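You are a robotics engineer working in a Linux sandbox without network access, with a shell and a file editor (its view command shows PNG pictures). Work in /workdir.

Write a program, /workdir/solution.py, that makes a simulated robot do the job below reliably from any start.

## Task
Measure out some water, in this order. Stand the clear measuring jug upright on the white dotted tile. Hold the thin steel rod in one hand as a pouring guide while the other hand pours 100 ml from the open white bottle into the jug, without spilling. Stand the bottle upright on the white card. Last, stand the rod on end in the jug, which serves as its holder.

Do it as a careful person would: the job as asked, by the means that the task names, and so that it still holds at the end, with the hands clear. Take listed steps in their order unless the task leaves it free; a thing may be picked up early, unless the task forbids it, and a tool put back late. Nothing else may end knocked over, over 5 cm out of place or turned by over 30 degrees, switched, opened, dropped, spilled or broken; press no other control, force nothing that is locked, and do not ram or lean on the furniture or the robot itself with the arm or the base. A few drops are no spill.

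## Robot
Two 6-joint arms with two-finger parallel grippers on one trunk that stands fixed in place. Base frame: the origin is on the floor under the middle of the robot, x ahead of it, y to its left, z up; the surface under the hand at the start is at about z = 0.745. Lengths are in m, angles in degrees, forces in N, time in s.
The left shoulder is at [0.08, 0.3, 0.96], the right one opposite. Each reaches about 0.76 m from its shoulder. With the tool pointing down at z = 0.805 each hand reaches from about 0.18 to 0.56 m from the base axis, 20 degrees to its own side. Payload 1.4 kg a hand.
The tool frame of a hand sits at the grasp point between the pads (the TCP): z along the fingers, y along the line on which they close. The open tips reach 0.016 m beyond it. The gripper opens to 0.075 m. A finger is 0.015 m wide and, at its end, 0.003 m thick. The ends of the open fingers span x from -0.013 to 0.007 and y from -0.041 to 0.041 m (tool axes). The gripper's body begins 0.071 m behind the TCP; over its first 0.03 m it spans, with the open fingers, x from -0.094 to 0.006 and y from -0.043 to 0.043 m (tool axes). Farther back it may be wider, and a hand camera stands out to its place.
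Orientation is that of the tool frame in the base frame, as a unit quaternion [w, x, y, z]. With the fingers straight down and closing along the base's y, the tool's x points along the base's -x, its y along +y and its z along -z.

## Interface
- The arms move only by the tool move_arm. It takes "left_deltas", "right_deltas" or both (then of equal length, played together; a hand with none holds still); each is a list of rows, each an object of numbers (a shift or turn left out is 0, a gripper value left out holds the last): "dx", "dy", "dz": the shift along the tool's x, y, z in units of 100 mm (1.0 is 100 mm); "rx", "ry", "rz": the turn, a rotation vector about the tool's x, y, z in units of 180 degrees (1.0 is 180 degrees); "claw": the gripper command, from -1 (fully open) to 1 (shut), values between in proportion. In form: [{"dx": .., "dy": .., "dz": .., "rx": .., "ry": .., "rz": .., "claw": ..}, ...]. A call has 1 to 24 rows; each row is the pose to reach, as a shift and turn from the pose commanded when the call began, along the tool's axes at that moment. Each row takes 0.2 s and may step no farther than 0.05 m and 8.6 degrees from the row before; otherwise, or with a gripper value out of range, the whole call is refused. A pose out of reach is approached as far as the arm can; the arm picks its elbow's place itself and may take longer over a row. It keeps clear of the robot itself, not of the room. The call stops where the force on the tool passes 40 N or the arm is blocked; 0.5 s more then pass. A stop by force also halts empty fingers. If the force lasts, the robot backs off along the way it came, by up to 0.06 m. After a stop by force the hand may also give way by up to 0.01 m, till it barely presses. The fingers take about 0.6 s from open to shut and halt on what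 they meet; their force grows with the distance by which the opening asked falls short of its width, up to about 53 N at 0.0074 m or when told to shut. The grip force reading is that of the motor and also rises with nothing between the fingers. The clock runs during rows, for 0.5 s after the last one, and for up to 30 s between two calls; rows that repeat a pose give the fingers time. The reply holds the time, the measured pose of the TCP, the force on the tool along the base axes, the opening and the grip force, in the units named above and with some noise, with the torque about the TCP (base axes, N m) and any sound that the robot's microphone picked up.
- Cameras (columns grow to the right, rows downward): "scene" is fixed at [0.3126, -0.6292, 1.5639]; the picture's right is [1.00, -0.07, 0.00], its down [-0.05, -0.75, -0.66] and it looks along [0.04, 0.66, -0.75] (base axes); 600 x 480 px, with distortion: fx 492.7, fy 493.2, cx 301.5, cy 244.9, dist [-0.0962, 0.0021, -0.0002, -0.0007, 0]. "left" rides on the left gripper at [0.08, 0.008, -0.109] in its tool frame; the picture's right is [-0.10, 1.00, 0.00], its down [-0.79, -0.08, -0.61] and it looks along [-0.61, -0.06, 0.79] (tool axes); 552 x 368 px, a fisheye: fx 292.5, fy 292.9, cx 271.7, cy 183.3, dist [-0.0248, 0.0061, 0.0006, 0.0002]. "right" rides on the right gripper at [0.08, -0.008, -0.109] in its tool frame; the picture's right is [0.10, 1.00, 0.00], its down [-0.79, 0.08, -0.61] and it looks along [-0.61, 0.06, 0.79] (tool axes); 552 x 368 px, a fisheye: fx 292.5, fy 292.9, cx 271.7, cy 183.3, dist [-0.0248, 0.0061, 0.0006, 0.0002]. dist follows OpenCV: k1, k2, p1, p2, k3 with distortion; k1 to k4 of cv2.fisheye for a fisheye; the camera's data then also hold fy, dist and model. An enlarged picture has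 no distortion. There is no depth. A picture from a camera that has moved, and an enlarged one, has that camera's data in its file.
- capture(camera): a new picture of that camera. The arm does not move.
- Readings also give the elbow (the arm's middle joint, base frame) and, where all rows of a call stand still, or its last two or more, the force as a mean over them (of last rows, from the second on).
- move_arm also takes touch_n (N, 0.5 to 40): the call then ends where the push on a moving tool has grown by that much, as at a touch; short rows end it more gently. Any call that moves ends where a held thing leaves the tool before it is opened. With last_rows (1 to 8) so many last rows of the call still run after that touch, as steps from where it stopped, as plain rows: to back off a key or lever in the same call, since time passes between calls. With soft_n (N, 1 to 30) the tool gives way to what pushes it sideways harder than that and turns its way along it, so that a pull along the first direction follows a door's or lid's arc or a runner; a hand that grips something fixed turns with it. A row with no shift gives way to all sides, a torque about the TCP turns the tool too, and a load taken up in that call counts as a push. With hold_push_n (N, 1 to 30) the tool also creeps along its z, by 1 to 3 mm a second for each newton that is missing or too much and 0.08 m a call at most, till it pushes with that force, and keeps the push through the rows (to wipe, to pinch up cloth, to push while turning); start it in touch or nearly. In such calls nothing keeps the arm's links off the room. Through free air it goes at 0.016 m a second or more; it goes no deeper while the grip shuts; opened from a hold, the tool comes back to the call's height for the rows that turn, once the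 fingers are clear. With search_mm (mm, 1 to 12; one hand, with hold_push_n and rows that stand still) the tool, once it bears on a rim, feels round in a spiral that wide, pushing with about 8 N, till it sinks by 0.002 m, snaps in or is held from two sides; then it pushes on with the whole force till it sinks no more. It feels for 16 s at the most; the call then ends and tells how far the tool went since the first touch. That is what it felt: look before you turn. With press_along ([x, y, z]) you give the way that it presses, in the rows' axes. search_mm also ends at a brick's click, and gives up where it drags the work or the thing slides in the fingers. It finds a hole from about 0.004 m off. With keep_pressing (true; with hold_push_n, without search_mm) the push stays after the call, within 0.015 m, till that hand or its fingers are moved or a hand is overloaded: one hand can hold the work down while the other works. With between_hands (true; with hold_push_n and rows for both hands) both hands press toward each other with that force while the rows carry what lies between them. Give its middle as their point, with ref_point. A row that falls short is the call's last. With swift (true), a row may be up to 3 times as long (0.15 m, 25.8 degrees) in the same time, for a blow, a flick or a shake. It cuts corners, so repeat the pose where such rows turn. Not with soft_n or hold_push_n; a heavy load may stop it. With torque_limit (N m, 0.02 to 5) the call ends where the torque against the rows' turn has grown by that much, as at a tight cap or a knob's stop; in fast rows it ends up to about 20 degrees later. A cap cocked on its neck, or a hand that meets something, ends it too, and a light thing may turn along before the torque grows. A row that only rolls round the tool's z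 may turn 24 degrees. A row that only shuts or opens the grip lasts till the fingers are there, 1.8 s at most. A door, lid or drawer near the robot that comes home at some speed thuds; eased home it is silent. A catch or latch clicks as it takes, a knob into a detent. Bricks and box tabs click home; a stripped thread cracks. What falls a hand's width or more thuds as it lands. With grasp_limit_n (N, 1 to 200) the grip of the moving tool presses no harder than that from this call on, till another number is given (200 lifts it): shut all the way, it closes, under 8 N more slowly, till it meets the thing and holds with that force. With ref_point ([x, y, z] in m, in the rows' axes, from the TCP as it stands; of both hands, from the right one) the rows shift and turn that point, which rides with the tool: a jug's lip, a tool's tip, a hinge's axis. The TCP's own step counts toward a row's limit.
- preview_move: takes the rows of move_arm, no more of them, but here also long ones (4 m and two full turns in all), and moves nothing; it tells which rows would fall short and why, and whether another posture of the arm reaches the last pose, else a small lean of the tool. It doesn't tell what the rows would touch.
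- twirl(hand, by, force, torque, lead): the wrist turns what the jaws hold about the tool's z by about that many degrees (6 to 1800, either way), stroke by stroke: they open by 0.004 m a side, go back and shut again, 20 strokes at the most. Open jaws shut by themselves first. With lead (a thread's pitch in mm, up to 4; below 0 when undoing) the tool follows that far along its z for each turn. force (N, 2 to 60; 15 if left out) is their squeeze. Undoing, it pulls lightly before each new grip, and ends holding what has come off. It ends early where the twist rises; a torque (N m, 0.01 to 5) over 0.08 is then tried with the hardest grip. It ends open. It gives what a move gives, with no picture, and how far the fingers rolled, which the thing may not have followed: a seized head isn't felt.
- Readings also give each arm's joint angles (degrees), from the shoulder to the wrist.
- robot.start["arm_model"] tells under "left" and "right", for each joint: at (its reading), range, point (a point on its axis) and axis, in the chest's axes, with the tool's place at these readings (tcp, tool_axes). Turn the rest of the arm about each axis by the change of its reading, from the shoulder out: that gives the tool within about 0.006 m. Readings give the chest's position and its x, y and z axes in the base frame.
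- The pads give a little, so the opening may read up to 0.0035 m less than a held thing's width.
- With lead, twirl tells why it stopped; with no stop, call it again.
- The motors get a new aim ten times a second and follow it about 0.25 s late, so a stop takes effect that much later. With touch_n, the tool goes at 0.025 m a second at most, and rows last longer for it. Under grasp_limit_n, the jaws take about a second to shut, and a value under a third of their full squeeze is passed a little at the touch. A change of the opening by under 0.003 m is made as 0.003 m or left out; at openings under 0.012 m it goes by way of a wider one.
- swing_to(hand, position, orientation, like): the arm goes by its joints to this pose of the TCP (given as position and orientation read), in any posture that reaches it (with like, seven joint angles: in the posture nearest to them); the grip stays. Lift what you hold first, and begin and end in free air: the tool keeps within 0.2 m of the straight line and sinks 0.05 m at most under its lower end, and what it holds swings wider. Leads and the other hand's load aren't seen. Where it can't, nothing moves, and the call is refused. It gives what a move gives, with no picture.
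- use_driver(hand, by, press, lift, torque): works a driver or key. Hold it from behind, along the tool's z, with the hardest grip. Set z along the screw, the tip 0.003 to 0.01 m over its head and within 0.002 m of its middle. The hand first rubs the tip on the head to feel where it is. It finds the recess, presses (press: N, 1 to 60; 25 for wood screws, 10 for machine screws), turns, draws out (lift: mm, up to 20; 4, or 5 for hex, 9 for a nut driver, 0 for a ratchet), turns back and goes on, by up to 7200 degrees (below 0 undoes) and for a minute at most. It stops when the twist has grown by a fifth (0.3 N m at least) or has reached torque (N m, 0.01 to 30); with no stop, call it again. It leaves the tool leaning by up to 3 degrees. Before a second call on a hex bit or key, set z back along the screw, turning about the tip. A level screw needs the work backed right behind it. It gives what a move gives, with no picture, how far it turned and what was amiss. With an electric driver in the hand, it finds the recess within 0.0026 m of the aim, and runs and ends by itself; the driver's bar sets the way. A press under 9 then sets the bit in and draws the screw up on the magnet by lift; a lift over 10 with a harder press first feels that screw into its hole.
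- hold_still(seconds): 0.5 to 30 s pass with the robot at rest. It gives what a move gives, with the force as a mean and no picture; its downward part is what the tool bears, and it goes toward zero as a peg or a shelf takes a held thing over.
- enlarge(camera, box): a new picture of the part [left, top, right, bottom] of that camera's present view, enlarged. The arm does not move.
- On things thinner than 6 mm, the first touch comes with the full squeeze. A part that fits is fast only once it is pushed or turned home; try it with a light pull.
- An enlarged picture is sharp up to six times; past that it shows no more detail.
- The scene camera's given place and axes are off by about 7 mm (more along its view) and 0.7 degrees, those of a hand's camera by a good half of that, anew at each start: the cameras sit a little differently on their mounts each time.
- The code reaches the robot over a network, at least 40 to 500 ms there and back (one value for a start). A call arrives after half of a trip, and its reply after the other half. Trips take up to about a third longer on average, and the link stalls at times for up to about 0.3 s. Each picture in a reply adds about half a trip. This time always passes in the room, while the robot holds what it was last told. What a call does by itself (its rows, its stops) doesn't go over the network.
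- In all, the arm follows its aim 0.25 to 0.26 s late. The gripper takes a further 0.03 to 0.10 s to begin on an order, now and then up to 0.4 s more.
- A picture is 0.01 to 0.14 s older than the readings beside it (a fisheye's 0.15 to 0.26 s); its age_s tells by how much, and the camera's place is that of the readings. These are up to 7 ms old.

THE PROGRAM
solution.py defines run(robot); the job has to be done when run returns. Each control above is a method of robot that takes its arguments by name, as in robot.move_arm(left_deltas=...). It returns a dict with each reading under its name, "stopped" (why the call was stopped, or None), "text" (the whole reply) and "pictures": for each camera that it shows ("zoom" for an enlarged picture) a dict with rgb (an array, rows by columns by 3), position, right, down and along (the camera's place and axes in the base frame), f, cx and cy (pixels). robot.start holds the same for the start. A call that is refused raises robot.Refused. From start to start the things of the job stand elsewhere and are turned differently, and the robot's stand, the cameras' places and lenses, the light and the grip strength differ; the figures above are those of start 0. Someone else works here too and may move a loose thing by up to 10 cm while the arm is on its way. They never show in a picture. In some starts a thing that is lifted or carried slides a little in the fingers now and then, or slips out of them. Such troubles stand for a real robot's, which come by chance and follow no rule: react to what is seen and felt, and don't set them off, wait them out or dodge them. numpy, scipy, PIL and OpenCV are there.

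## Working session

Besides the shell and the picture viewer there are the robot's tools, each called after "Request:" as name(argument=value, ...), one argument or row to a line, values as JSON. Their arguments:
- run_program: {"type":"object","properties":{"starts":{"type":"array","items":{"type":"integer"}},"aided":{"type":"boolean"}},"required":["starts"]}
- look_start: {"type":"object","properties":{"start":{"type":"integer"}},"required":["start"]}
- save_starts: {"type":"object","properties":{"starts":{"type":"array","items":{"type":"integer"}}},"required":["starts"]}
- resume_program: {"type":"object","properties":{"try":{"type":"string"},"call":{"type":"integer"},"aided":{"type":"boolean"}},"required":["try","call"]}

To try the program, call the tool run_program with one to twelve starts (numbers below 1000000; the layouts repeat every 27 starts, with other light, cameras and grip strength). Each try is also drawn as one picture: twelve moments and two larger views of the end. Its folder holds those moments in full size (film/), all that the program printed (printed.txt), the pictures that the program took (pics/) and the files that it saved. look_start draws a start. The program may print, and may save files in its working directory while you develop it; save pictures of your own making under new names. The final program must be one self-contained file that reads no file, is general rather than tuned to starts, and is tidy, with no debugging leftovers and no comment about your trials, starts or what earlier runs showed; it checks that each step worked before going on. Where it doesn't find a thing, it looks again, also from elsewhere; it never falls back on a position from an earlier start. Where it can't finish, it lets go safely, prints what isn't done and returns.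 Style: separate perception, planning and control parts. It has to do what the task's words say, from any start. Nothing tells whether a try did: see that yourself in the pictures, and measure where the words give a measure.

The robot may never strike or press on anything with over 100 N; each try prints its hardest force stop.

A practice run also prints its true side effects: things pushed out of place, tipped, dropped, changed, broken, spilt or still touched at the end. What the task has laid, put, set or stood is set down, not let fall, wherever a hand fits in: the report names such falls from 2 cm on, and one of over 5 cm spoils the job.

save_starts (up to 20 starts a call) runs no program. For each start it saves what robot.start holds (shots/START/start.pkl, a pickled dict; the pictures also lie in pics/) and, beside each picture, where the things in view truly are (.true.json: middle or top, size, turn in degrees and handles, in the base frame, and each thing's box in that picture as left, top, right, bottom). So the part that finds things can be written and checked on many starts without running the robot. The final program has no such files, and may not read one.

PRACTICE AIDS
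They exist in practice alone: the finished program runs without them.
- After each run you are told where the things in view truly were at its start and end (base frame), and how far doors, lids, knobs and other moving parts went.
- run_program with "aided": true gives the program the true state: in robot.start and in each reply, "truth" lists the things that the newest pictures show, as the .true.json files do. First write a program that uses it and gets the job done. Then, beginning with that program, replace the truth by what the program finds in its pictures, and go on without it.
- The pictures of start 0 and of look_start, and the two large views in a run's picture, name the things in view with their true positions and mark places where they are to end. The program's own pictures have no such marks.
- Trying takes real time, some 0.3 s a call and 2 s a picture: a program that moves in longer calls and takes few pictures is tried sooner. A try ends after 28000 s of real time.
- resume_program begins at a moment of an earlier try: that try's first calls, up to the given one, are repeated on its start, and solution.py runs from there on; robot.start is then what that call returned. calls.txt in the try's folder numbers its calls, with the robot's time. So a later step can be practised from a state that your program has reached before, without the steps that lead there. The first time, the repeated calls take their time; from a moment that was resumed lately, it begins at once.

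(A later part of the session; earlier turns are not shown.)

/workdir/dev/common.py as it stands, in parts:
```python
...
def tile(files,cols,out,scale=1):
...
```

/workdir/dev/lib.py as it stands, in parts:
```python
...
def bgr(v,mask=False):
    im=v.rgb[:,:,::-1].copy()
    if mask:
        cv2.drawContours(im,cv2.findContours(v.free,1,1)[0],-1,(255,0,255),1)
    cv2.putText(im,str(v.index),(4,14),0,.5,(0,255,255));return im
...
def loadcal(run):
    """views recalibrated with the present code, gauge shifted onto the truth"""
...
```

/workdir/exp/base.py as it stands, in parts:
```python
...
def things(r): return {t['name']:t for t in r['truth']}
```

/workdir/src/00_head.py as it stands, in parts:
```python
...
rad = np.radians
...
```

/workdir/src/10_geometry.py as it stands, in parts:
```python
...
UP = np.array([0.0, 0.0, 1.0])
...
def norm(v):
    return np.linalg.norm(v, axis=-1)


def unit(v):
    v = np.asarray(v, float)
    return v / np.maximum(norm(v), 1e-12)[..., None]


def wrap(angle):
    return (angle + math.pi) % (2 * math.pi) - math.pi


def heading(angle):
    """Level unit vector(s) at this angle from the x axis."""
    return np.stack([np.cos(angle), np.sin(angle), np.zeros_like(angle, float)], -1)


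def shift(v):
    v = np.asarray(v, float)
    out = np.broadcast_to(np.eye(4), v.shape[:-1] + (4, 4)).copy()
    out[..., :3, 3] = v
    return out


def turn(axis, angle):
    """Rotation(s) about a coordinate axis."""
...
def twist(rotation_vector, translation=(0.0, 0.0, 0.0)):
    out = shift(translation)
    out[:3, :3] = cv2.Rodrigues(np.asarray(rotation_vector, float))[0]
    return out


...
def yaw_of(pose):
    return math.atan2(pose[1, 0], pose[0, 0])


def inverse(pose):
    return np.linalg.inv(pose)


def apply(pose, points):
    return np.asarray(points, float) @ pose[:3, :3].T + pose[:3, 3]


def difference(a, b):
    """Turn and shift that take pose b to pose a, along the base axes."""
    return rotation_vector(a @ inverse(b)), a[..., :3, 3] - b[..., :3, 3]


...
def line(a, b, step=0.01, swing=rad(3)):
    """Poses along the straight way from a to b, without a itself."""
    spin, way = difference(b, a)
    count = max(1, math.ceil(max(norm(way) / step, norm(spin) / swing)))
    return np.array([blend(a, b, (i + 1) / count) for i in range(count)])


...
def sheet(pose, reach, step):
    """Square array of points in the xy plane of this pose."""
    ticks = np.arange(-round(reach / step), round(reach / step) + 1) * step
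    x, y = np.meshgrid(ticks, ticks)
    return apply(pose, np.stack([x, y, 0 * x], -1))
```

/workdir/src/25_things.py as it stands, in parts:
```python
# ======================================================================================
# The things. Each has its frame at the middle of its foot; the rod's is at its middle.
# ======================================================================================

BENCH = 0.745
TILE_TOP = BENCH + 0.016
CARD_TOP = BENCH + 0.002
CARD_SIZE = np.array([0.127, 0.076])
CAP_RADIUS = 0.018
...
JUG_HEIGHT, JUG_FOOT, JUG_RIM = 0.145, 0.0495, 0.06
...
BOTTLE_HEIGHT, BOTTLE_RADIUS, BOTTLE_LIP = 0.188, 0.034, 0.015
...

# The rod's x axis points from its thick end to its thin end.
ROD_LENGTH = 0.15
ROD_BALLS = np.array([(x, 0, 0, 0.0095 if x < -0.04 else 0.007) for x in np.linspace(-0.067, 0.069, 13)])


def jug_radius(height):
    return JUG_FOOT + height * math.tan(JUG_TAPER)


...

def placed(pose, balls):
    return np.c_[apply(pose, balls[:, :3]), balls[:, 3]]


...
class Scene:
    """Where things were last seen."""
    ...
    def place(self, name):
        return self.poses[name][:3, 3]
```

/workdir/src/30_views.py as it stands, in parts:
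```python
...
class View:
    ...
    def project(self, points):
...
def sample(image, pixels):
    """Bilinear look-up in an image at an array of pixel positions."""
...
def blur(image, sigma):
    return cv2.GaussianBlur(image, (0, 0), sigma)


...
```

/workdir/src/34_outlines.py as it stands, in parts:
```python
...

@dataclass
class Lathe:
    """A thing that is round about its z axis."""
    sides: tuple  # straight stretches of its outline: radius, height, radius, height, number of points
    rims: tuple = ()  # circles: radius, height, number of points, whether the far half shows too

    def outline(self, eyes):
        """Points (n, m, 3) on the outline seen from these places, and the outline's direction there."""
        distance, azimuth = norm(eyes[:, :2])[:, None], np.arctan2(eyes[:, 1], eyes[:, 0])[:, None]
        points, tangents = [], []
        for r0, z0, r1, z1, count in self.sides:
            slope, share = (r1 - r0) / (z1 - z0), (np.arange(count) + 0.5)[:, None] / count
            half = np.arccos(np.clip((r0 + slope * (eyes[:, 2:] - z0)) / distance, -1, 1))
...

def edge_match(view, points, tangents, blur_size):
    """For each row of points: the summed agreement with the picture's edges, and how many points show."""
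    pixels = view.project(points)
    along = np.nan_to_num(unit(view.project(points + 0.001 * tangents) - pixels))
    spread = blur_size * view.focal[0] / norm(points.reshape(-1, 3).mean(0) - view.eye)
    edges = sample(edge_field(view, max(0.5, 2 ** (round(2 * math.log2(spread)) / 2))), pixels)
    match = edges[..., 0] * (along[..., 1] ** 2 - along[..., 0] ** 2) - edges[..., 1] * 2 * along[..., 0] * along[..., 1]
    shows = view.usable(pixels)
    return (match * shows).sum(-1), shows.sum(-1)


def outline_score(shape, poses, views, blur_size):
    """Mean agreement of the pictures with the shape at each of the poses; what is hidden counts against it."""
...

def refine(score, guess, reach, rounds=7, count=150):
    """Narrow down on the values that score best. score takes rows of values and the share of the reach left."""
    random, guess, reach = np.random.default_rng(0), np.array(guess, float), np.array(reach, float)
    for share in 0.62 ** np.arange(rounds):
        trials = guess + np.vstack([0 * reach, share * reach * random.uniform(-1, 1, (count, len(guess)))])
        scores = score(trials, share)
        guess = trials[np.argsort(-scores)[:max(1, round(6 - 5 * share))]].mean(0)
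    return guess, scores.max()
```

View /workdir/dev/a.png

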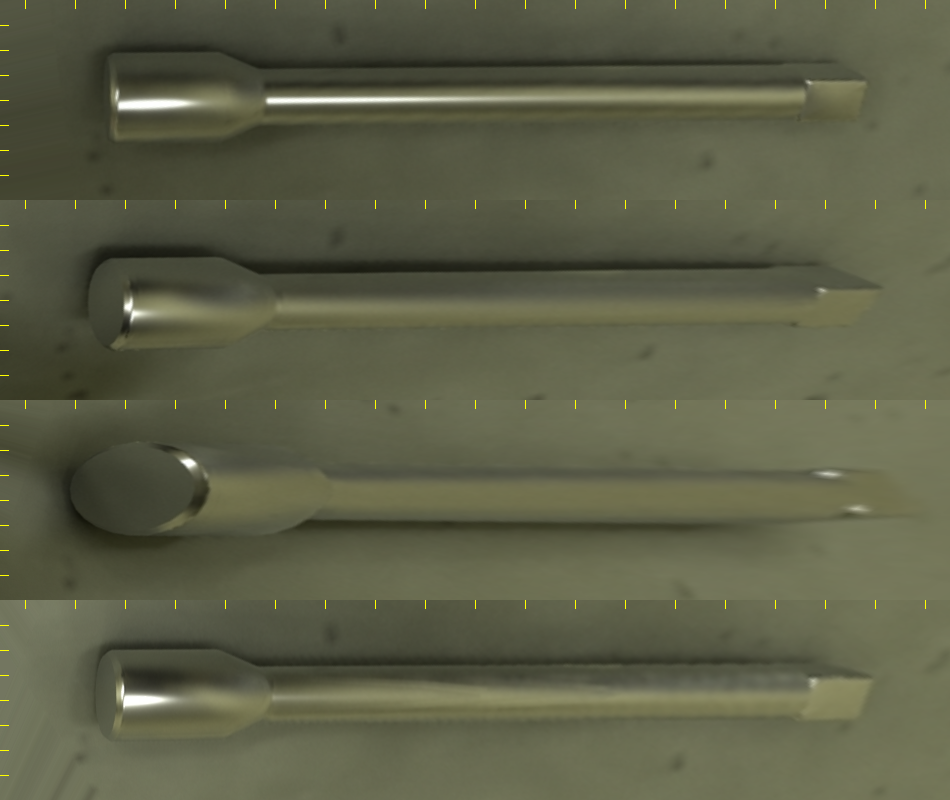

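View /workdir/dev/b.png

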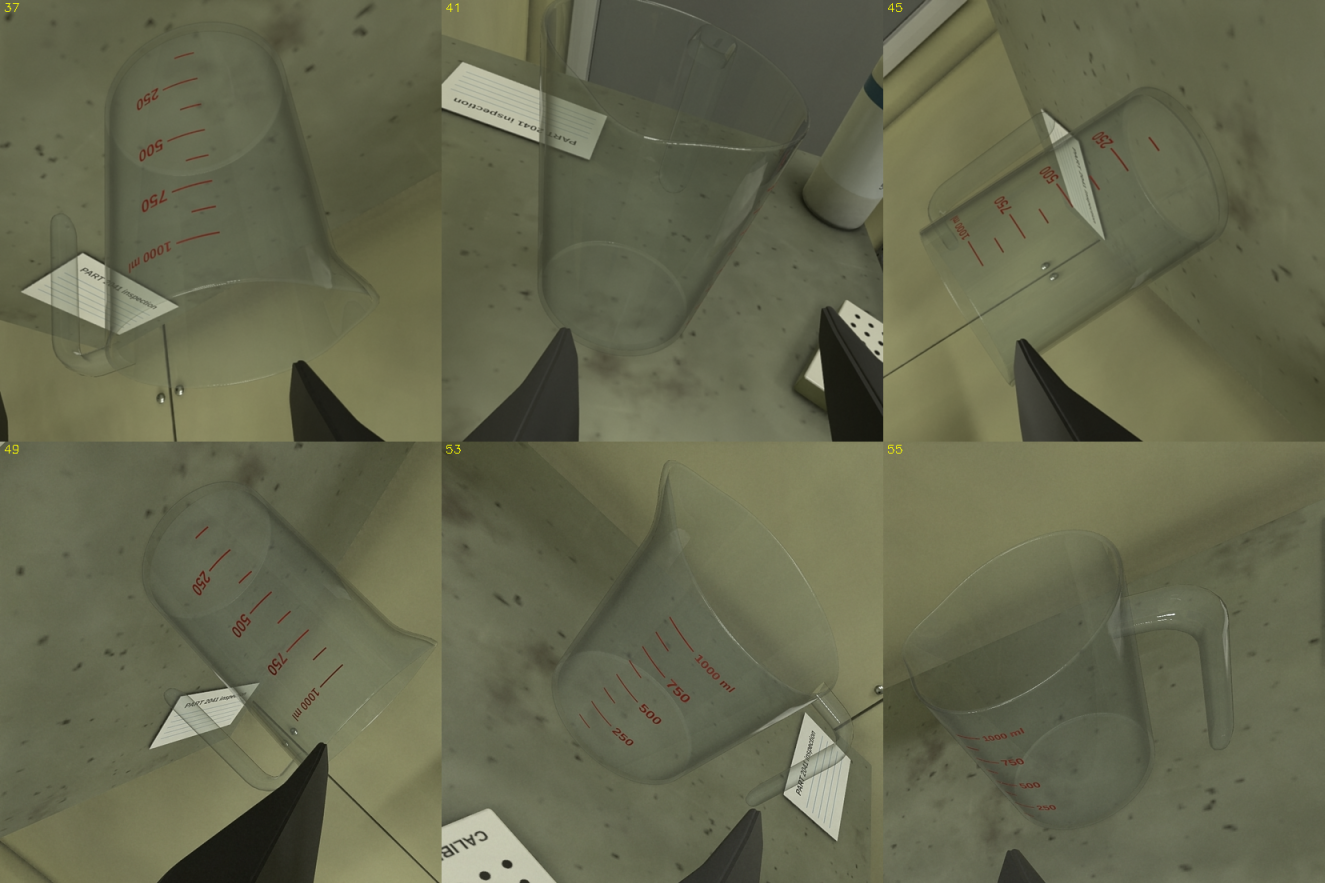

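```bash
cd /workdir && python3 - <<'E'
import re
p='src/25_things.py';s=open(p).read()
s=s.replace("# The things. Each has its frame at the middle of its foot; the rod's is at its middle.","# The things. Each has its frame at the middle of its foot, with z upward when it stands.")
s=s.replace('''# The rod's x axis points from its thick end to its thin end.
ROD_LENGTH = 0.15
ROD_BALLS = np.array([(x, 0, 0, 0.0095 if x < -0.04 else 0.007) for x in np.linspace(-0.067, 0.069, 13)])
''','''# The rod's foot is its thick end.
ROD_LENGTH, ROD_FOOT, ROD_RADIUS = 0.15, 0.009, 0.0055
ROD_BALLS = np.array([(0, 0, z, 0.01 if z < 0.03 else 0.0065) for z in np.linspace(0.007, 0.145, 18)])
''')
s=s.replace('''def placed(pose, balls):''','''def lying_rod(middle, yaw):
    """Pose of the rod on the bench, with its thin end towards the yaw."""
    return (shift([middle[0], middle[1], BENCH + 0.0074]) @ turn(Z, yaw) @ turn(Y, rad(91.6))
            @ shift([0, 0, -ROD_LENGTH / 2]))


def placed(pose, balls):''')
s=s.replace("CARD_SIZE = np.array([0.127, 0.076])","CARD_HALF = np.array([0.0635, 0.038])")
s=s.replace("BENCH = 0.745\n","BENCH, BENCH_DEPTH = 0.745, 0.42\n")
open(p,'w').write(s)

p='src/10_geometry.py';s=open(p).read()
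s=s.replace('''    out = shift(translation)
    out[:3, :3] = cv2.Rodrigues(np.asarray(rotation_vector, float))[0]
    return out
''','''    out = shift(translation)
    out[..., :3, :3] = Rotation.from_rotvec(np.array(rotation_vector, float)).as_matrix()
    return out
''')
s=s.replace('''def inverse(pose):''','''def tilt_of(pose):
    """Angle of the pose's z axis from the vertical."""
    return np.arccos(np.clip(pose[..., 2, 2], -1, 1))


def raised(pose, height):
    return shift(height * UP) @ pose


def inverse(pose):''')
open(p,'w').write(s)

p='src/34_outlines.py';s=open(p).read()
s=s[:s.index('def refine(')]
s=s.replace('''def edge_match(''','''@dataclass
class Rectangle:
    half: np.ndarray

    def outline(self, eyes):
        corners = np.array([(1, 1, 0), (-1, 1, 0), (-1, -1, 0), (1, -1, 0)]) * [*self.half, 0]
        sides = np.roll(corners, -1, 0) - corners
        points = (corners + np.linspace(0.05, 0.95, 12)[:, None, None] * sides).reshape(-1, 3)
        return np.tile(points, (len(eyes), 1, 1)), np.tile(unit(sides), (len(eyes), 12, 1))


def edge_match(''')
s+='''def fit(shape, views, guess, reach, frame=None):
    """The pose near the guess at which the shape matches the pictures best, and how well it does.

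    reach tells how far it may turn about, and shift along, the axes of the frame.
    """
    frame = shift(guess[:3, 3]) if frame is None else frame
    random, reach = np.random.default_rng(0), np.array(reach, float)
    count = 40 + 12 * np.count_nonzero(reach) ** 2

    def poses(values):
        return frame @ twist(values[:, :3] * reach[:3], values[:, 3:] * reach[3:]) @ inverse(frame) @ guess

    middle, spread = np.zeros(6), 0.6 * np.eye(6)
    for blur_size in np.geomspace(max(0.001, reach[3:].max() / 4), 0.0005, 11):
        trials = random.multivariate_normal(middle, spread ** 1, count)
        scores = outline_score(shape, poses(trials), views, blur_size) - 0.004 * (trials ** 2).sum(1)
        best = trials[np.argsort(-scores)[:count // 8]]
        middle, spread = best.mean(0), 0.25 * spread + 0.9 * np.cov(best.T)
    pose = poses(middle[None])
    return pose[0], outline_score(shape, pose, views, 0.0007)[0]


'''
s=s.replace("spread = np.zeros(6), 0.6 * np.eye(6)","spread = np.zeros(6), 0.3 * np.eye(6)").replace("spread ** 1","spread")
open(p,'w').write(s)
E
cat > src/36_finding.py <<'E'
# ======================================================================================
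# Perception: finding the things on the bench
# ======================================================================================

SHAPES = {
    "jug": Lathe(((JUG_FOOT, 0, JUG_RIM, JUG_HEIGHT, 14),), ((JUG_RIM, JUG_HEIGHT, 24, True), (JUG_FOOT, 0.002, 14, True))),
    "bottle": Lathe(((BOTTLE_RADIUS, 0.01, BOTTLE_RADIUS, 0.12, 12),),
                    ((BOTTLE_RADIUS, 0.098, 8, False), (BOTTLE_RADIUS, 0.11, 8, False),
                     (BOTTLE_RADIUS, 0.002, 6, False), (BOTTLE_LIP, BOTTLE_HEIGHT, 10, True))),
    "rod": Lathe(((ROD_FOOT, 0.001, ROD_FOOT, 0.022, 6), (ROD_FOOT, 0.022, ROD_RADIUS, 0.03, 3),
                  (ROD_RADIUS, 0.03, ROD_RADIUS, 0.148, 16)), ((ROD_FOOT, 0, 10, True),)),
    "card": Rectangle(CARD_HALF),
}


class Map:
    """A grid of points on the bench, and what the pictures show there."""

    def __init__(self, low, high, step):
        x, y = np.meshgrid(np.arange(low[0], high[0], step), np.arange(low[1], high[1], step), indexing="ij")
        self.points, self.step = np.stack([x, y, BENCH + 0 * x], -1), step

    def layers(self, views, height=0.0):
        """For each view: the logarithm of its colours on the grid, levelled, and where they can be used."""
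        for view in views:
            pixels = view.project(self.points + height * UP)
            colour, usable = np.log(sample(view.rgb.astype(np.float32), pixels) + 12), view.usable(pixels)
            if usable.any():
                yield colour - np.median(colour[usable], 0), usable

    def colours(self, views, height=0.0):
        """The median over the views, which leaves out what stands above the bench."""
        stack = np.sort([np.where(usable[..., None], colour, np.inf) for colour, usable in self.layers(views, height)], 0)
        middle = np.maximum(np.isfinite(stack).sum(0) - 1, 0) // 2
        return np.nan_to_num(np.take_along_axis(stack, middle[None], 0)[0], posinf=0.0)

    def bar(self, yaw, half_length, half_width):
        """Filter that takes the mean over a turned rectangle."""
        points = sheet(turn(Z, yaw - math.pi / 2), 0.11, self.step)
        inside = np.clip((np.array([half_width, half_length]) - np.abs(points[..., :2])) / self.step + 0.5, 0, 1)
        return inside.prod(-1)

    def mean(self, image, weights):
        return cv2.filter2D(image.astype(np.float32), -1, weights / weights.sum(), borderType=cv2.BORDER_CONSTANT)

    def apart_from(self, scene, names):
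        radii = {"tile": 0.065, "card": 0.05, "bottle": 0.05, "jug": 0.05, "cap": 0.03}
        clear = np.ones(self.points.shape[:2], bool)
        for name in set(names) & set(scene.poses):
            clear &= norm(self.points[..., :2] - scene.place(name)[:2]) > radii[name]
        return clear

    def peaks(self, score, count, apart=0.04):
        """Grid indices of the best places, some way from each other."""
        score = score.copy()
        for _ in range(count):
            index = np.unravel_index(score.argmax(), score.shape)
            yield index
            score[norm(self.points - self.points[index]) < apart] = -np.inf


def bench_map(scene, step):
    return Map((scene.bench_edge, -0.42), (scene.bench_edge + BENCH_DEPTH, 0.5), step)


def find_bench_edge(views):
    """Where the dark floor gives way to the bench, or None."""
    area = Map((0.12, -0.15), (0.5, 0.35), 0.004)
    profile = np.median(area.colours(views).mean(2), 1)
    rise = profile[6:] - profile[:-6]
    return area.points[3 + round(np.mean(np.flatnonzero(rise > 0.9 * rise.max()))), 0, 0] if rise.max() > 0.2 else None


def white_patches(views, scene, count):
    """Places where the tile may be."""
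    area = bench_map(scene, 0.005)
    light = area.colours(views, TILE_TOP - BENCH).mean(2)
    return [area.points[index] for index in area.peaks(blur(light, 4) - blur(light, 12), count, 0.09)]


def find_cap(views, scene):
    area = bench_map(scene, 0.004)
    colour = area.colours(views, 0.01)
    blue = blur(colour[..., 2] - colour[..., 0], 2) * area.apart_from(scene, ["bottle"])
    return shift(area.points[next(area.peaks(blue, 1))]) if blue.max() > 0.5 else None


def card_guesses(views, scene):
    area, yaws = bench_map(scene, 0.004), rad(np.arange(0, 180, 10))
    light = area.colours(views).mean(2)
    scores = []
    for yaw in yaws:
        inner, outer = area.bar(yaw, *CARD_HALF), area.bar(yaw, *(CARD_HALF + 0.012))
        scores.append(area.mean(light, inner) - area.mean(light, outer - inner))
    scores = np.array(scores) * area.apart_from(scene, ["tile"])
    return [raised(shift(area.points[i, j]), CARD_TOP - BENCH) @ turn(Z, yaws[scores[:, i, j].argmax()])
            for i, j in area.peaks(scores.max(0), 2)]


def rod_guesses(views, scene):
    area, yaws = bench_map(scene, 0.002), rad(np.arange(0, 180, 5))
    edges, weight = 0.0, 1.0
    for colour, usable in area.layers(views, 0.005):
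        light = blur(colour.mean(2), 0.7)
        dx, dy = np.gradient(light)
        usable = cv2.erode(usable.astype(np.uint8), np.ones((5, 5)))
        edges = edges + usable * (dx + 1j * dy) ** 2 / (dx * dx + dy * dy + 0.03 ** 2)
        weight = weight + usable
    edges = edges / weight * area.apart_from(scene, ["tile", "bottle"])
    if "card" in scene.poses:
        edges *= (np.abs(apply(inverse(scene["card"]), area.points)[..., :2]) > CARD_HALF + 0.008).any(-1)
    scores = []
    for yaw in yaws:
        along = -(edges * np.exp(-2j * yaw)).real
        inner, outer = area.bar(yaw, ROD_LENGTH / 2, 0.007), area.bar(yaw, ROD_LENGTH / 2 + 0.03, 0.007)
        scores.append(area.mean(along, inner) - 0.8 * area.mean(along, outer - inner))
    scores = np.array(scores)
    return [lying_rod(area.points[i, j], yaws[scores[:, i, j].argmax()]) for i, j in area.peaks(scores.max(0), 3)]


def standing_guesses(name, views, scene):
    area = bench_map(scene, 0.006)
    clear = area.apart_from(scene, {"tile", "bottle", "card"} - {name})
    scores = np.zeros(clear.shape)
    scores[clear] = outline_score(SHAPES[name], shift(area.points[clear]), views, 0.0025)
    return [shift(area.points[index]) for index in area.peaks(scores, 2)]


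def jug_turn(views, pose):
    """The jug's pose turned about its axis so that its red scale lies where the pictures show it, or None."""
    angles, heights = np.meshgrid(rad(np.arange(0, 360, 1.5)), np.arange(0.012, 0.128, 0.001))
    points = apply(pose, jug_radius(heights)[..., None] * heading(angles) + heights[..., None] * UP)
    total, count = 0.0, 0.5
    for view in views:
        colour = np.log(view.rgb.astype(np.float32) + 12)
        red = colour[..., 0] - colour[..., 1]
        marks = np.clip(blur(red, 0.8) - cv2.medianBlur(blur(red, 2), 5) * 0 - blur(red, 0.008 * view.focal[0] / norm(pose[:3, 3] - view.eye)) - 0.04, 0, 0.15)
        pixels = view.project(points)
        facing = (unit(view.eye - points) * (heading(angles) @ pose[:3, :3].T)).sum(-1)
        weight = view.usable(pixels) * np.clip(4 * facing, 0, 1)
        total, count = total + weight * sample(marks, pixels), count + weight
    profile = ndimage.gaussian_filter1d((total / count).mean(0), 10, mode="wrap")
    return profile


def refit(name, views, guess, reach):
    """Fit a thing that stands or lies on a level top; returns its pose and how well it matches."""
    spin = {"rod": 8 * reach, "card": 12 * reach}.get(name, 0)
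    if name != "rod":
        return fit(SHAPES[name], views, guess, [0, 0, spin, reach, reach, 0])
    middle, yaw = apply(guess, [0, 0, ROD_LENGTH / 2]), math.atan2(guess[1, 2], guess[0, 2])
    frame = shift(middle) @ turn(Z, yaw)
    return max((fit(SHAPES[name], views, lying_rod(middle, way), [0, 0, spin, reach, reach / 2, 0], frame)
                for way in (yaw, yaw + math.pi)), key=lambda found: found[1])
E
cat >> dev/lib.py <<'E'
def true_pose(T,name):
    n=dict(jug='measuring jug',tile='calibration tile',bottle='water bottle',card='index card',rod='extension bar',cap='bottle cap')[name];t=T[n]
    if name=='rod': return lying_rod(t['centre'],rad(t['yaw']))
    z=dict(tile=TILE_TOP,card=CARD_TOP,cap=BENCH).get(name,t['foot_top_z'][0])
    P=shift([*t['centre'][:2],z])@turn(Z,rad(t['yaw']))
    return P@shift([-.0143,0,0]) if name=='jug' else P
def err(a,b):
    s,w=difference(a,b);return f'{(w*1e3).round(1)} {np.degrees(norm(s)):.1f}deg'
E
cat > dev/j2.py <<'E'
from lib import *
import time
for s in range(100,106):
    V,T=loadcal(f'012_start{s}');W=[v for v in V if v.fisheye is not None];t=time.time()
    sc=Scene(find_bench_edge(W));print(s,'edge',sc.bench_edge,T['bottle cap']['centre'][0]-.34,find_bench_edge(W[:8]),find_bench_edge([W[0],W[4]]),'tile',[(norm(p[:2]-true_pose(T,'tile')[:2,3])*1e3).round() for p in white_patches(W[:8],sc,3)])
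    sc.poses['tile']=true_pose(T,'tile')
    for n in ('bottle','card','rod','jug'):
        t=time.time()
        G=card_guesses(W,sc) if n=='card' else rod_guesses(W,sc) if n=='rod' else standing_guesses(n,W,sc);t1=time.time()-t
        F=[refit(n,W[::3],g,.01) for g in G];b=max(F,key=lambda f:f[1]);sc.poses[n]=b[0]
        print('  ',n,f'{t1:.1f} {time.time()-t:.1f}s',[round(f[1],2) for f in F],err(b[0],true_pose(T,n)))
    c=find_cap(W,sc);print('   cap',c is not None and err(c,true_pose(T,'cap')))
    p=jug_turn(W,sc['jug']);print('   marks',p.max().round(4),np.median(p).round(4),np.degrees(wrap(rad(p.argmax()*1.5)-yaw_of(true_pose(T,'jug')))))
E
cd dev && python3 j2.py
```

```text
100 edge 0.2480000000000001 0.23999999999999994 0.2440000000000001 0.2440000000000001 tile [np.float64(2.0), np.float64(324.0), np.float64(303.0)]
   bottle 5.8 6.6s [np.float64(0.57), np.float64(0.12)] [ 4.  -1.6  0. ] 99.0deg
   card 0.2 0.6s [np.float64(0.28), np.float64(0.3)] [30.7 27.5  0. ] 84.7deg
   rod 0.9 2.8s [np.float64(0.28), np.float64(0.19), np.float64(0.02)] [-74.  -68.1   0. ] 105.7deg
   jug 6.9 7.3s [np.float64(0.26), np.float64(0.07)] [-0.7  1.5  0. ] 47.0deg
   cap [-8.  0.  0.] 0.0deg
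   marks 0.0001 0.0 119.5
101 edge 0.19200000000000006 0.19 0.18800000000000006 0.19200000000000006 tile [np.float64(179.0), np.float64(8.0), np.float64(253.0)]
   bottle 6.0 6.8s [np.float64(0.63), np.float64(0.2)] [ 1.6 -2.3  0. ] 117.0deg
   card 0.2 0.7s [np.float64(0.33), np.float64(0.38)] [ -4.6 -36.    0. ] 87.4deg
   rod 0.9 2.8s [np.float64(0.09), np.float64(0.05), np.float64(0.07)] [  19.6 -246.2    0. ] 104.0deg
   jug 5.9 6.2s [np.float64(0.23), np.float64(0.15)] [-0.2  0.6  0. ] 119.0deg
   cap [-6. -2.  0.] 0.0deg
   marks 0.0063 0.0 -85.0
102 edge 0.28400000000000014 0.29 0.28400000000000014 0.28000000000000014 tile [np.float64(5.0), np.float64(178.0), np.float64(321.0)]
   bottle 5.8 6.4s [np.float64(0.63), np.float64(0.14)] [ 1.1 -0.7  0. ] 161.0deg
   card 0.2 0.6s [np.float64(0.27), np.float64(0.26)] [  0.2 -36.9   0. ] 92.5deg
   rod 0.8 2.3s [np.float64(0.1), np.float64(0.19), np.float64(0.21)] [ 151.5 -483.4    0. ] 61.9deg
   jug 5.0 5.3s [np.float64(0.35), np.float64(0.07)] [-0.7  0.5  0. ] 48.0deg
   cap [-2. -2.  0.] 0.0deg
   marks 0.0034 0.0 -82.49999999999996
103 edge 0.2440000000000001 0.23999999999999994 0.2440000000000001 0.2440000000000001 tile [np.float64(291.0), np.float64(1.0), np.float64(364.0)]
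   bottle 4.5 5.0s [np.float64(0.57), np.float64(0.37)] [-2.3 -2.5  0. ] 28.0deg
   card 0.2 0.5s [np.float64(0.33), np.float64(0.24)] [-33.7 -16.7   0. ] 88.1deg
   rod 0.7 2.2s [np.float64(0.17), np.float64(0.03), np.float64(0.01)] [  69.4 -336.6    0. ] 179.5deg
   jug 5.4 5.8s [np.float64(0.32), np.float64(0.1)] [ 0.3 -3.   0. ] 2.0deg
   cap [-4. -4.  0.] 0.0deg
   marks 0.0007 0.0 -83.5
104 edge 0.2480000000000001 0.23999999999999994 0.2440000000000001 0.2440000000000001 tile [np.float64(308.0), np.float64(8.0), np.float64(506.0)]
   bottle 4.6 5.1s [np.float64(0.56), np.float64(0.14)] [ 0.7 -1.6  0. ] 72.0deg
   card 0.1 0.5s [np.float64(0.25), np.float64(0.35)] [26.8 22.7  0. ] 92.4deg
   rod 0.7 2.1s [np.float64(0.02), np.float64(0.1), np.float64(0.05)] [-66.7 -68.5   0. ] 95.2deg
   jug 5.4 5.7s [np.float64(0.37), np.float64(0.09)] [ 1.4 -1.9  0. ] 56.0deg
   cap [-4. -4.  0.] 0.0deg
   marks 0.0001 0.0 89.50000000000003
105 edge 0.28800000000000014 0.29 0.28400000000000014 0.28400000000000014 tile [np.float64(3.0), np.float64(216.0), np.float64(423.0)]
   bottle 4.7 5.3s [np.float64(0.57), np.float64(0.18)] [ 0.8 -1.4  0. ] 139.0deg
   card 0.2 0.5s [np.float64(0.33), np.float64(0.34)] [36.5  1.6  0. ] 87.1deg
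   rod 0.7 2.2s [np.float64(0.25), np.float64(0.07), np.float64(0.04)] [ 43.1 -21.2   0. ] 3.1deg
   jug 5.3 5.6s [np.float64(0.38), np.float64(0.13)] [0.3 0.  0. ] 24.0deg
   cap [-6.  0.  0.] 0.0deg
   marks 0.0005 0.0 -78.00000000000003
```

```bash
cd /workdir && python3 - <<'E'
p='src/36_finding.py';s=open(p).read()
s=s.replace('''        points = sheet(turn(Z, yaw - math.pi / 2), 0.11, self.step)
        inside = np.clip((np.array([half_width, half_length]) - np.abs(points[..., :2])) / self.step + 0.5, 0, 1)
        return inside.prod(-1)
''','''        points = np.abs(sheet(turn(Z, -yaw), 0.11, self.step)[..., :2])
        return np.clip(([half_length, half_width] - points) / self.step + 0.5, 0, 1).prod(-1).T
''')
open(p,'w').write(s)
E
cd dev && cat > o4.py <<'E'
from lib import *
V,T=loadcal('007');Z_=[V[i] for i in range(37,56,2)];J,sc=refit('jug',Z_,true_pose(T,'jug'),.005);print(err(J,true_pose(T,'jug')),sc)
ims=[]
for v in Z_:
    e=apply(inverse(J),v.eye);print(v.index,np.degrees(math.atan2(e[1],e[0])).round(),np.degrees(math.atan2(e[2]-.08,norm(e[:2]))).round())
for i in (37,49,53,55):
    v=V[i];a,b=np.meshgrid(np.arange(-.085,.115,.0004),np.arange(.16,0,-.0004))
    im=sample(v.rgb,v.project(apply(J,np.stack([a,0*a,b],-1))))[:,:,::-1].astype(np.float32);im=np.clip((im-blur(im,30))*4+128,0,255).astype(np.uint8)
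    for k in range(-8,12): cv2.line(im,(212+25*k,0),(212+25*k,8+8*(k%5==0)),(0,255,255))
    for k in range(0,16): cv2.line(im,(499,400-25*k),(491-8*(k%5==0),400-25*k),(0,255,255))
    ims.append(im)
montage(ims,2,'a.png',1)
E
python3 o4.py
```

```text
[-0.4 -0.3  0. ] 0.0deg 0.4523231646742534
37 -107.0 35.0
39 -64.0 37.0
41 -171.0 33.0
43 -71.0 26.0
45 -124.0 7.0
47 -26.0 42.0
49 -100.0 19.0
51 -100.0 19.0
53 -90.0 35.0
55 -53.0 43.0
```

View /workdir/dev/a.png

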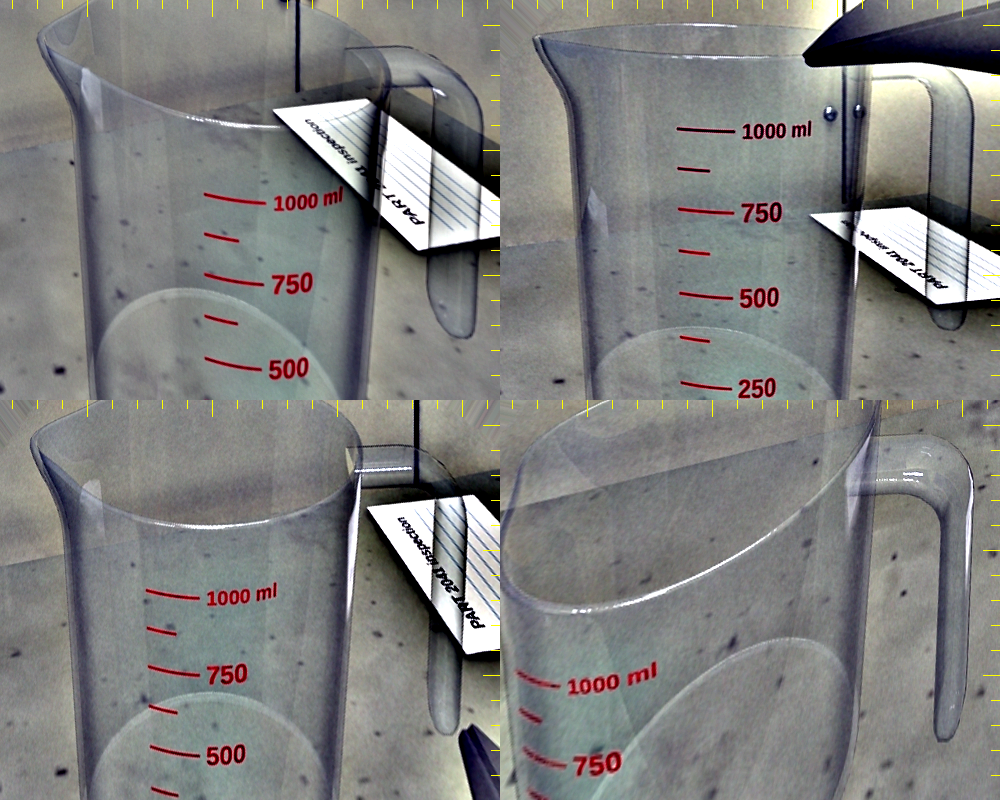

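```bash
cd /workdir && python3 - <<'E'
p='src/36_finding.py';s=open(p).read()
a,b=s.index('def jug_turn('),s.index('def refit(')
s=s[:a]+'''def scale_marks(views, pose, yaws):
    """How much red print shows on the jug's wall towards each of the yaws."""
    angles, heights = np.meshgrid(yaws, np.arange(0.012, 0.128, 0.001))
    points = apply(pose, jug_radius(heights)[..., None] * heading(angles) + heights[..., None] * UP)
    total, count = 0.0, 0.5
    for view in views:
        colour = np.log(view.rgb.astype(np.float32) + 12)
        red = blur(colour[..., 0] - colour[..., 1], 0.8)
        marks = np.clip(red - blur(red, 0.008 * view.focal[0] / norm(pose[:3, 3] - view.eye)) - 0.05, 0, 0.1)
        pixels = view.project(points)
        facing = (unit(view.eye - points) * (heading(angles) @ pose[:3, :3].T)).sum(-1)
        weight = view.usable(pixels) * np.clip(4 * facing, 0, 1)
        total, count = total + weight * sample(marks, pixels), count + weight
    return ndimage.gaussian_filter1d((total / count).mean(0), len(yaws) / 24, mode="wrap")


def jug_turn(views, pose):
    """The jug's pose turned about its axis to match its handle and scale, and its lead over other turns."""
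    yaws = rad(np.arange(0, 360, 1.5))
    turned = pose @ turn(Z, yaws)
    scores = sum(share * outline_score(part, turned @ offset, views, 0.001) for part, offset, share in JUG_HANDLE)
    scores = scores + np.minimum(40 * scale_marks(views, pose, yaws + JUG_SCALE), 0.2)
    others = np.abs(wrap(yaws - yaws[scores.argmax()])) > rad(30)
    return turned[scores.argmax()], scores.max() - scores[others].max()


'''+s[b:]
s=s.replace('''    "card": Rectangle(CARD_HALF),
}
''','''    "card": Rectangle(CARD_HALF),
}
JUG_HANDLE = ((Lathe(((0.0058, 0.03, 0.0072, 0.12, 14),)), shift([0.0945, 0, 0]), 0.75),
              (Lathe(((0.008, 0.063, 0.008, 0.085, 5),)), shift([0, 0, 0.133]) @ turn(Y, math.pi / 2), 0.25))
JUG_SCALE = rad(-83)
''')
open(p,'w').write(s)
p='dev/j2.py';s=open(p).read()
s=s[:s.index("    p=jug_turn")]+"    p,l=jug_turn(W,sc['jug']);print('   turn',round(l,2),err(p,true_pose(T,'jug')))\n"
s=s.replace("round(f[1],2)","round(float(f[1]),2)").replace("[(norm(p[:2]-true_pose(T,'tile')[:2,3])*1e3).round()","[round(norm(p[:2]-true_pose(T,'tile')[:2,3])*1e3)")
open(p,'w').write(s)
E
cd dev && python3 j2.py; cat > j3.py <<'E'
from lib import *
V,T=loadcal('007')
for n,idx in (('jug',range(37,56,2)),('bottle',range(57,66,2)),('rod',range(67,74,2))):
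    idx=list(idx);P=true_pose(T,n)
    for k in [[i] for i in idx]+list(zip(idx,idx[1:])):
        W=[V[i] for i in k];G=shift([.006,-.005,0])@P
        J,sc=refit(n,W,G,.01);l=0
        if n=='jug': J,l=jug_turn(W,J)
        print(n,k,round(sc,2),err(J,P),round(l,2))
E
python3 j3.py
```

```text
100 edge 0.2480000000000001 0.23999999999999994 0.2440000000000001 0.2440000000000001 tile [2, 324, 303]
   bottle 6.1 6.9s [0.57, 0.12] [ 4.  -1.6  0. ] 99.0deg
   card 0.2 0.7s [0.77, 0.7] [2.6 2.5 0. ] 1.0deg
   rod 1.0 2.9s [0.43, 0.35, 0.22] [-54.9 140.9   0. ] 179.7deg
   jug 6.6 7.0s [0.26, 0.07] [-0.7  1.5  0. ] 47.0deg
   cap [-8.  0.  0.] 0.0deg
   turn 0.03 [-0.7  1.5  0. ] 4.0deg
101 edge 0.19200000000000006 0.19 0.18800000000000006 0.19200000000000006 tile [179, 8, 253]
   bottle 5.9 6.7s [0.63, 0.2] [ 1.6 -2.3  0. ] 117.0deg
   card 0.2 0.6s [0.81, 0.52] [0.6 0.6 0. ] 0.1deg
   rod 0.8 2.5s [0.5, 0.19, 0.31] [-0.6  4.5  0. ] 1.1deg
   jug 6.8 7.3s [0.23, 0.15] [-0.2  0.6  0. ] 119.0deg
   cap [-6. -2.  0.] 0.0deg
   turn 0.21 [-0.2  0.6  0. ] 0.5deg
102 edge 0.28400000000000014 0.29 0.28400000000000014 0.28000000000000014 tile [5, 178, 321]
   bottle 5.6 6.2s [0.63, 0.14] [ 1.1 -0.7  0. ] 161.0deg
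   card 0.2 0.7s [0.73, 0.2] [-0.9 -0.1  0. ] 179.2deg
   rod 0.9 2.9s [0.37, 0.29, 0.3] [ 0.7 -1.3  0. ] 1.7deg
   jug 7.2 7.7s [0.35, 0.07] [-0.7  0.5  0. ] 48.0deg
   cap [-2. -2.  0.] 0.0deg
   turn 0.19 [-0.7  0.5  0. ] 1.5deg
103 edge 0.2440000000000001 0.23999999999999994 0.2440000000000001 0.2440000000000001 tile [291, 1, 364]
   bottle 6.0 6.7s [0.57, 0.37] [-2.3 -2.5  0. ] 28.0deg
   card 0.2 0.7s [0.76, 0.47] [-1.7 -0.1  0. ] 179.4deg
   rod 0.9 2.7s [0.35, 0.22, 0.03] [ 1.7 -1.5  0. ] 0.6deg
   jug 6.7 7.2s [0.32, 0.1] [ 0.3 -3.   0. ] 2.0deg
   cap [-4. -4.  0.] 0.0deg
   turn 0.03 [ 0.3 -3.   0. ] 0.5deg
104 edge 0.2480000000000001 0.23999999999999994 0.2440000000000001 0.2440000000000001 tile [308, 8, 506]
   bottle 5.8 6.5s [0.56, 0.14] [ 0.7 -1.6  0. ] 72.0deg
   card 0.2 0.7s [0.7, 0.66] [-1.8 -0.6  0. ] 0.7deg
   rod 0.9 2.8s [0.45, 0.33, 0.25] [-11.1  -2.7   0. ] 4.1deg
   jug 6.6 7.1s [0.37, 0.09] [ 1.4 -1.9  0. ] 56.0deg
   cap [-4. -4.  0.] 0.0deg
   turn 0.06 [ 1.4 -1.9  0. ] 2.5deg
105 edge 0.28800000000000014 0.29 0.28400000000000014 0.28400000000000014 tile [3, 216, 423]
   bottle 6.1 6.9s [0.57, 0.18] [ 0.8 -1.4  0. ] 139.0deg
   card 0.2 0.7s [0.76, 0.31] [-0.4  0.4  0. ] 179.2deg
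   rod 0.9 2.6s [0.47, 0.28, 0.09] [-7.8 -9.6  0. ] 2.1deg
   jug 6.6 7.0s [0.38, 0.13] [0.3 0.  0. ] 24.0deg
   cap [-6.  0.  0.] 0.0deg
   turn 0.03 [0.3 0.  0. ] 22.5deg
jug [37] 0.42 [ 0.1 -3.2  0. ] 0.0deg 0.32
jug [39] 0.47 [ 0.9 -0.1  0. ] 1.5deg 0.39
jug [41] 0.49 [-0.7 -3.3  0. ] 37.5deg 0.1
jug [43] 0.47 [2.1 0.4 0. ] 0.0deg 0.25
jug [45] 0.41 [ 2.  -4.4  0. ] 12.0deg 0.17
jug [47] 0.45 [-0.5  1.4  0. ] 0.0deg 0.39
jug [49] 0.44 [ 4.4 -3.1  0. ] 1.5deg 0.22
jug [51] 0.42 [ 6.5 -3.1  0. ] 3.0deg 0.27
jug [53] 0.42 [-0.4  1.2  0. ] 0.0deg 0.29
jug [55] 0.41 [ 0.2 -2.3  0. ] 0.0deg 0.39
jug (37, 39) 0.45 [-1.  -0.8  0. ] 0.0deg 0.42
jug (39, 41) 0.51 [ 0.5 -0.3  0. ] 1.5deg 0.22
jug (41, 43) 0.48 [ 0.7 -0.   0. ] 1.5deg 0.21
jug (43, 45) 0.45 [-0.8  0.3  0. ] 7.5deg 0.23
jug (45, 47) 0.46 [-0.7  1.1  0. ] 3.0deg 0.26
jug (47, 49) 0.45 [-0.8  0.9  0. ] 0.0deg 0.39
jug (49, 51) 0.44 [ 5.3 -2.8  0. ] 3.0deg 0.29
jug (51, 53) 0.41 [ 2.3 -0.7  0. ] 1.5deg 0.38
jug (53, 55) 0.41 [ 1.  -0.6  0. ] 1.5deg 0.36
bottle [57] 0.59 [ 1.5 -0.   0. ] 0.0deg 0
bottle [59] 0.43 [5.4 5.  0. ] 0.0deg 0
bottle [61] 0.45 [4.6 5.8 0. ] 0.0deg 0
bottle [63] 0.45 [4.9 5.8 0. ] 0.0deg 0
bottle [65] 0.48 [5.8 4.5 0. ] 0.0deg 0
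bottle (57, 59) 0.49 [ 1.7 -0.2  0. ] 0.0deg 0
bottle (59, 61) 0.46 [5.4 5.2 0. ] 0.0deg 0
bottle (61, 63) 0.48 [4.7 5.8 0. ] 0.0deg 0
bottle (63, 65) 0.49 [5.8 4.8 0. ] 0.0deg 0
rod [67] 0.63 [-1.1 -1.8  0. ] 1.0deg 0
rod [69] 0.59 [-3.5 -0.9  0. ] 0.9deg 0
rod [71] 0.46 [  8.6 -11.7   0. ] 2.8deg 0
rod [73] 0.55 [-1.6 -0.7  0. ] 0.4deg 0
rod (67, 69) 0.6 [-2.9 -1.1  0. ] 0.4deg 0
rod (69, 71) 0.49 [-2.6 -0.9  0. ] 0.6deg 0
rod (71, 73) 0.49 [-1.4 -2.3  0. ] 0.2deg 0
```

```bash
cd /workdir/dev && cat > o5.py <<'E'
from lib import *
V,T=loadcal('007');B=true_pose(T,'bottle');ims=[]
for i in (57,59,61,63,65):
    v=V[i];e=apply(inverse(B),v.eye);print(i,np.degrees(math.atan2(e[1],e[0])).round(),np.degrees(math.atan2(e[2]-.09,norm(e[:2]))).round(),norm(e))
    p,_=SHAPES['bottle'].outline(e[None]);im=bgr(v);
    for u in v.project(apply(B,p[0])): cv2.circle(im,tuple(u.round().astype(int)),2,(0,0,255),-1)
    ims.append(im)
montage(ims,3,'a.png',.8)
E
python3 o5.py
```

```text
57 22.0 63.0 0.37449732659364526
59 11.0 27.0 0.3168756945204061
61 10.0 28.0 0.3087076293201225
63 9.0 28.0 0.30849089003480895
65 -2.0 29.0 0.29510442247549545
```

View /workdir/dev/a.png

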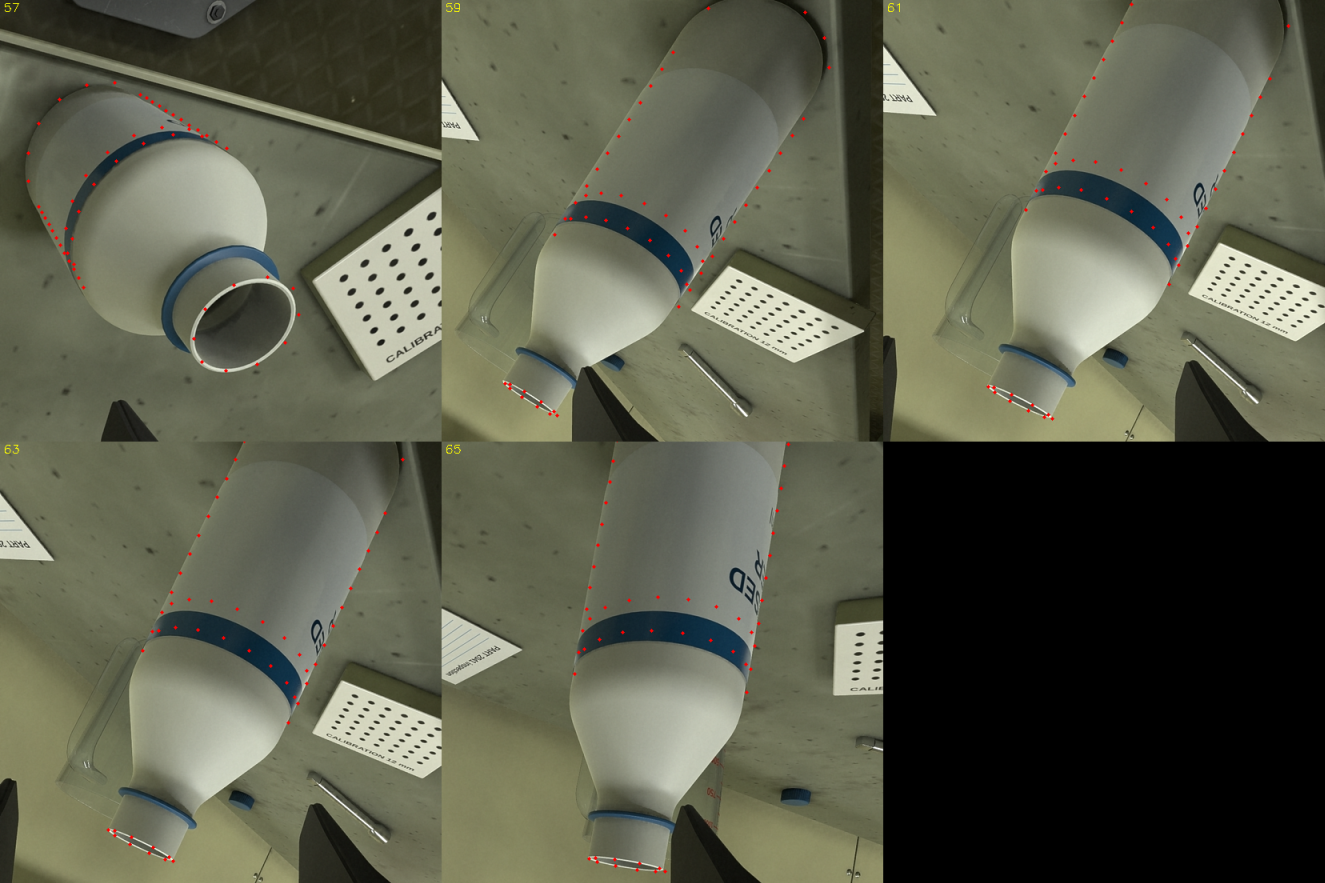

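```bash
cd /workdir/dev && cat > o6.py <<'E'
from lib import *
V,T=loadcal('007');B=true_pose(T,'bottle');W=[V[i] for i in (57,59,61,63,65)]
S=Lathe(((.0335,.01,.0335,.12,12),),((.0148,.188,16,True),))
B,s=fit(S,W,B,[0,0,0,.003,.003,0]);print(err(B,true_pose(T,'bottle')),s)
def scan(B,W,rs,zs,whole):
    M=np.array([[outline_score(Lathe((),((r,z,24,whole),)),B[None],W,.0002)[0] for r in rs] for z in zs]);return M
def pk(M,rs,zs,n):
    k=(M==cv2.dilate(M,np.ones((5,5))))&(M>.25);I=np.argwhere(k);I=I[np.argsort(-M[k])][:n]
    return [(float(rs[j].round(4)),float(zs[i].round(4)),float(M[i,j].round(2))) for i,j in I]
rs=np.arange(.028,.037,.0005);zs=np.arange(-.002,.125,.0005);print('body',pk(scan(B,W,rs,zs,False),rs,zs,7))
rs=np.arange(.011,.021,.0005);zs=np.arange(.16,.192,.0005);print('neck',pk(scan(B,W,rs,zs,False),rs,zs,7));print('neck whole',pk(scan(B,W,rs,zs,True),rs,zs,4))
for z in np.arange(.01,.188,.008):
    rs=np.arange(.01,.038,.0005);o=[]
    for sl in (0,-.3,-.5,-.7):
        m=[outline_score(Lathe(((r-sl*.003,z-.003,r+sl*.003,z+.003,4),)),B[None],W[1:],.0002)[0] for r in rs];o.append((round(max(m),2),sl,rs[np.argmax(m)].round(4)))
    print(z.round(3),*map(float,max(o)),end=' | ')
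W=[V[i] for i in range(37,56,2)];J,sc=refit('jug',W,true_pose(T,'jug'),.005)
rs=np.arange(.044,.054,.0005);zs=np.arange(-.002,.012,.0005);print('\njug foot',pk(scan(J,W,rs,zs,True),rs,zs,5),pk(scan(J,W,rs,zs,False),rs,zs,5))
rs=np.arange(.055,.064,.0005);zs=np.arange(.138,.15,.0005);print('jug rim',pk(scan(J,W,rs,zs,True),rs,zs,5))
for z in np.arange(.01,.145,.02):
    rs=np.arange(.044,.065,.0005);m=[outline_score(Lathe(((r-.07*.008,z-.008,r+.07*.008,z+.008,6),)),J[None],W,.0002)[0] for r in rs];print(z.round(3),rs[np.argmax(m)].round(4),jug_radius(z).round(4),round(max(m),2),end=' | ')
E
python3 o6.py
```

```text
[ 0.3 -1.1  0. ] 0.0deg 0.5554776260335955
body [(0.034, 0.103, 0.87), (0.033, 0.1135, 0.82), (0.0335, 0.004, 0.67), (0.0285, 0.0995, 0.66), (0.0325, 0.001, 0.66), (0.032, -0.001, 0.66), (0.029, 0.111, 0.64)]
neck [(0.0175, 0.17, 0.81), (0.0145, 0.171, 0.8), (0.013, 0.187, 0.8), (0.0135, 0.169, 0.78), (0.017, 0.1715, 0.78), (0.0145, 0.19, 0.74), (0.012, 0.16, 0.66)]
neck whole [(0.0135, 0.1875, 0.64), (0.011, 0.188, 0.59), (0.0115, 0.168, 0.54), (0.013, 0.168, 0.54)]
0.01 0.61 0.0 0.0345 | 0.018 0.7 0.0 0.0335 | 0.026 0.68 0.0 0.0335 | 0.034 0.66 0.0 0.034 | 0.042 0.68 0.0 0.034 | 0.05 0.7 0.0 0.034 | 0.058 0.71 0.0 0.034 | 0.066 0.57 0.0 0.034 | 0.074 0.59 0.0 0.0335 | 0.082 0.5 -0.3 0.035 | 0.09 0.73 0.0 0.034 | 0.098 0.66 0.0 0.0345 | 0.106 0.62 0.0 0.0335 | 0.114 0.59 0.0 0.0335 | 0.122 0.74 0.0 0.034 | 0.13 0.82 -0.3 0.0325 | 0.138 0.85 -0.5 0.0285 | 0.146 0.81 -0.5 0.024 | 0.154 0.81 -0.5 0.02 | 0.162 0.51 -0.3 0.016 | 0.17 0.26 -0.7 0.019 | 0.178 0.54 0.0 0.0135 | 0.186 0.28 0.0 0.015 | 
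jug foot [(0.0475, 0.005, 0.49), (0.051, 0.0015, 0.45), (0.045, 0.0025, 0.33)] [(0.049, -0.0005, 0.46), (0.051, 0.0015, 0.46), (0.0495, 0.006, 0.41), (0.051, 0.011, 0.29), (0.0525, 0.0115, 0.28)]
jug rim [(0.0595, 0.146, 0.37)]
0.01 0.045 0.0502 0.67 | 0.03 0.0515 0.0517 0.77 | 0.05 0.053 0.0531 0.69 | 0.07 0.054 0.0546 0.74 | 0.09 0.0555 0.056 0.67 | 0.11 0.057 0.0575 0.66 | 0.13 0.0575 0.0589 0.48 | 
```

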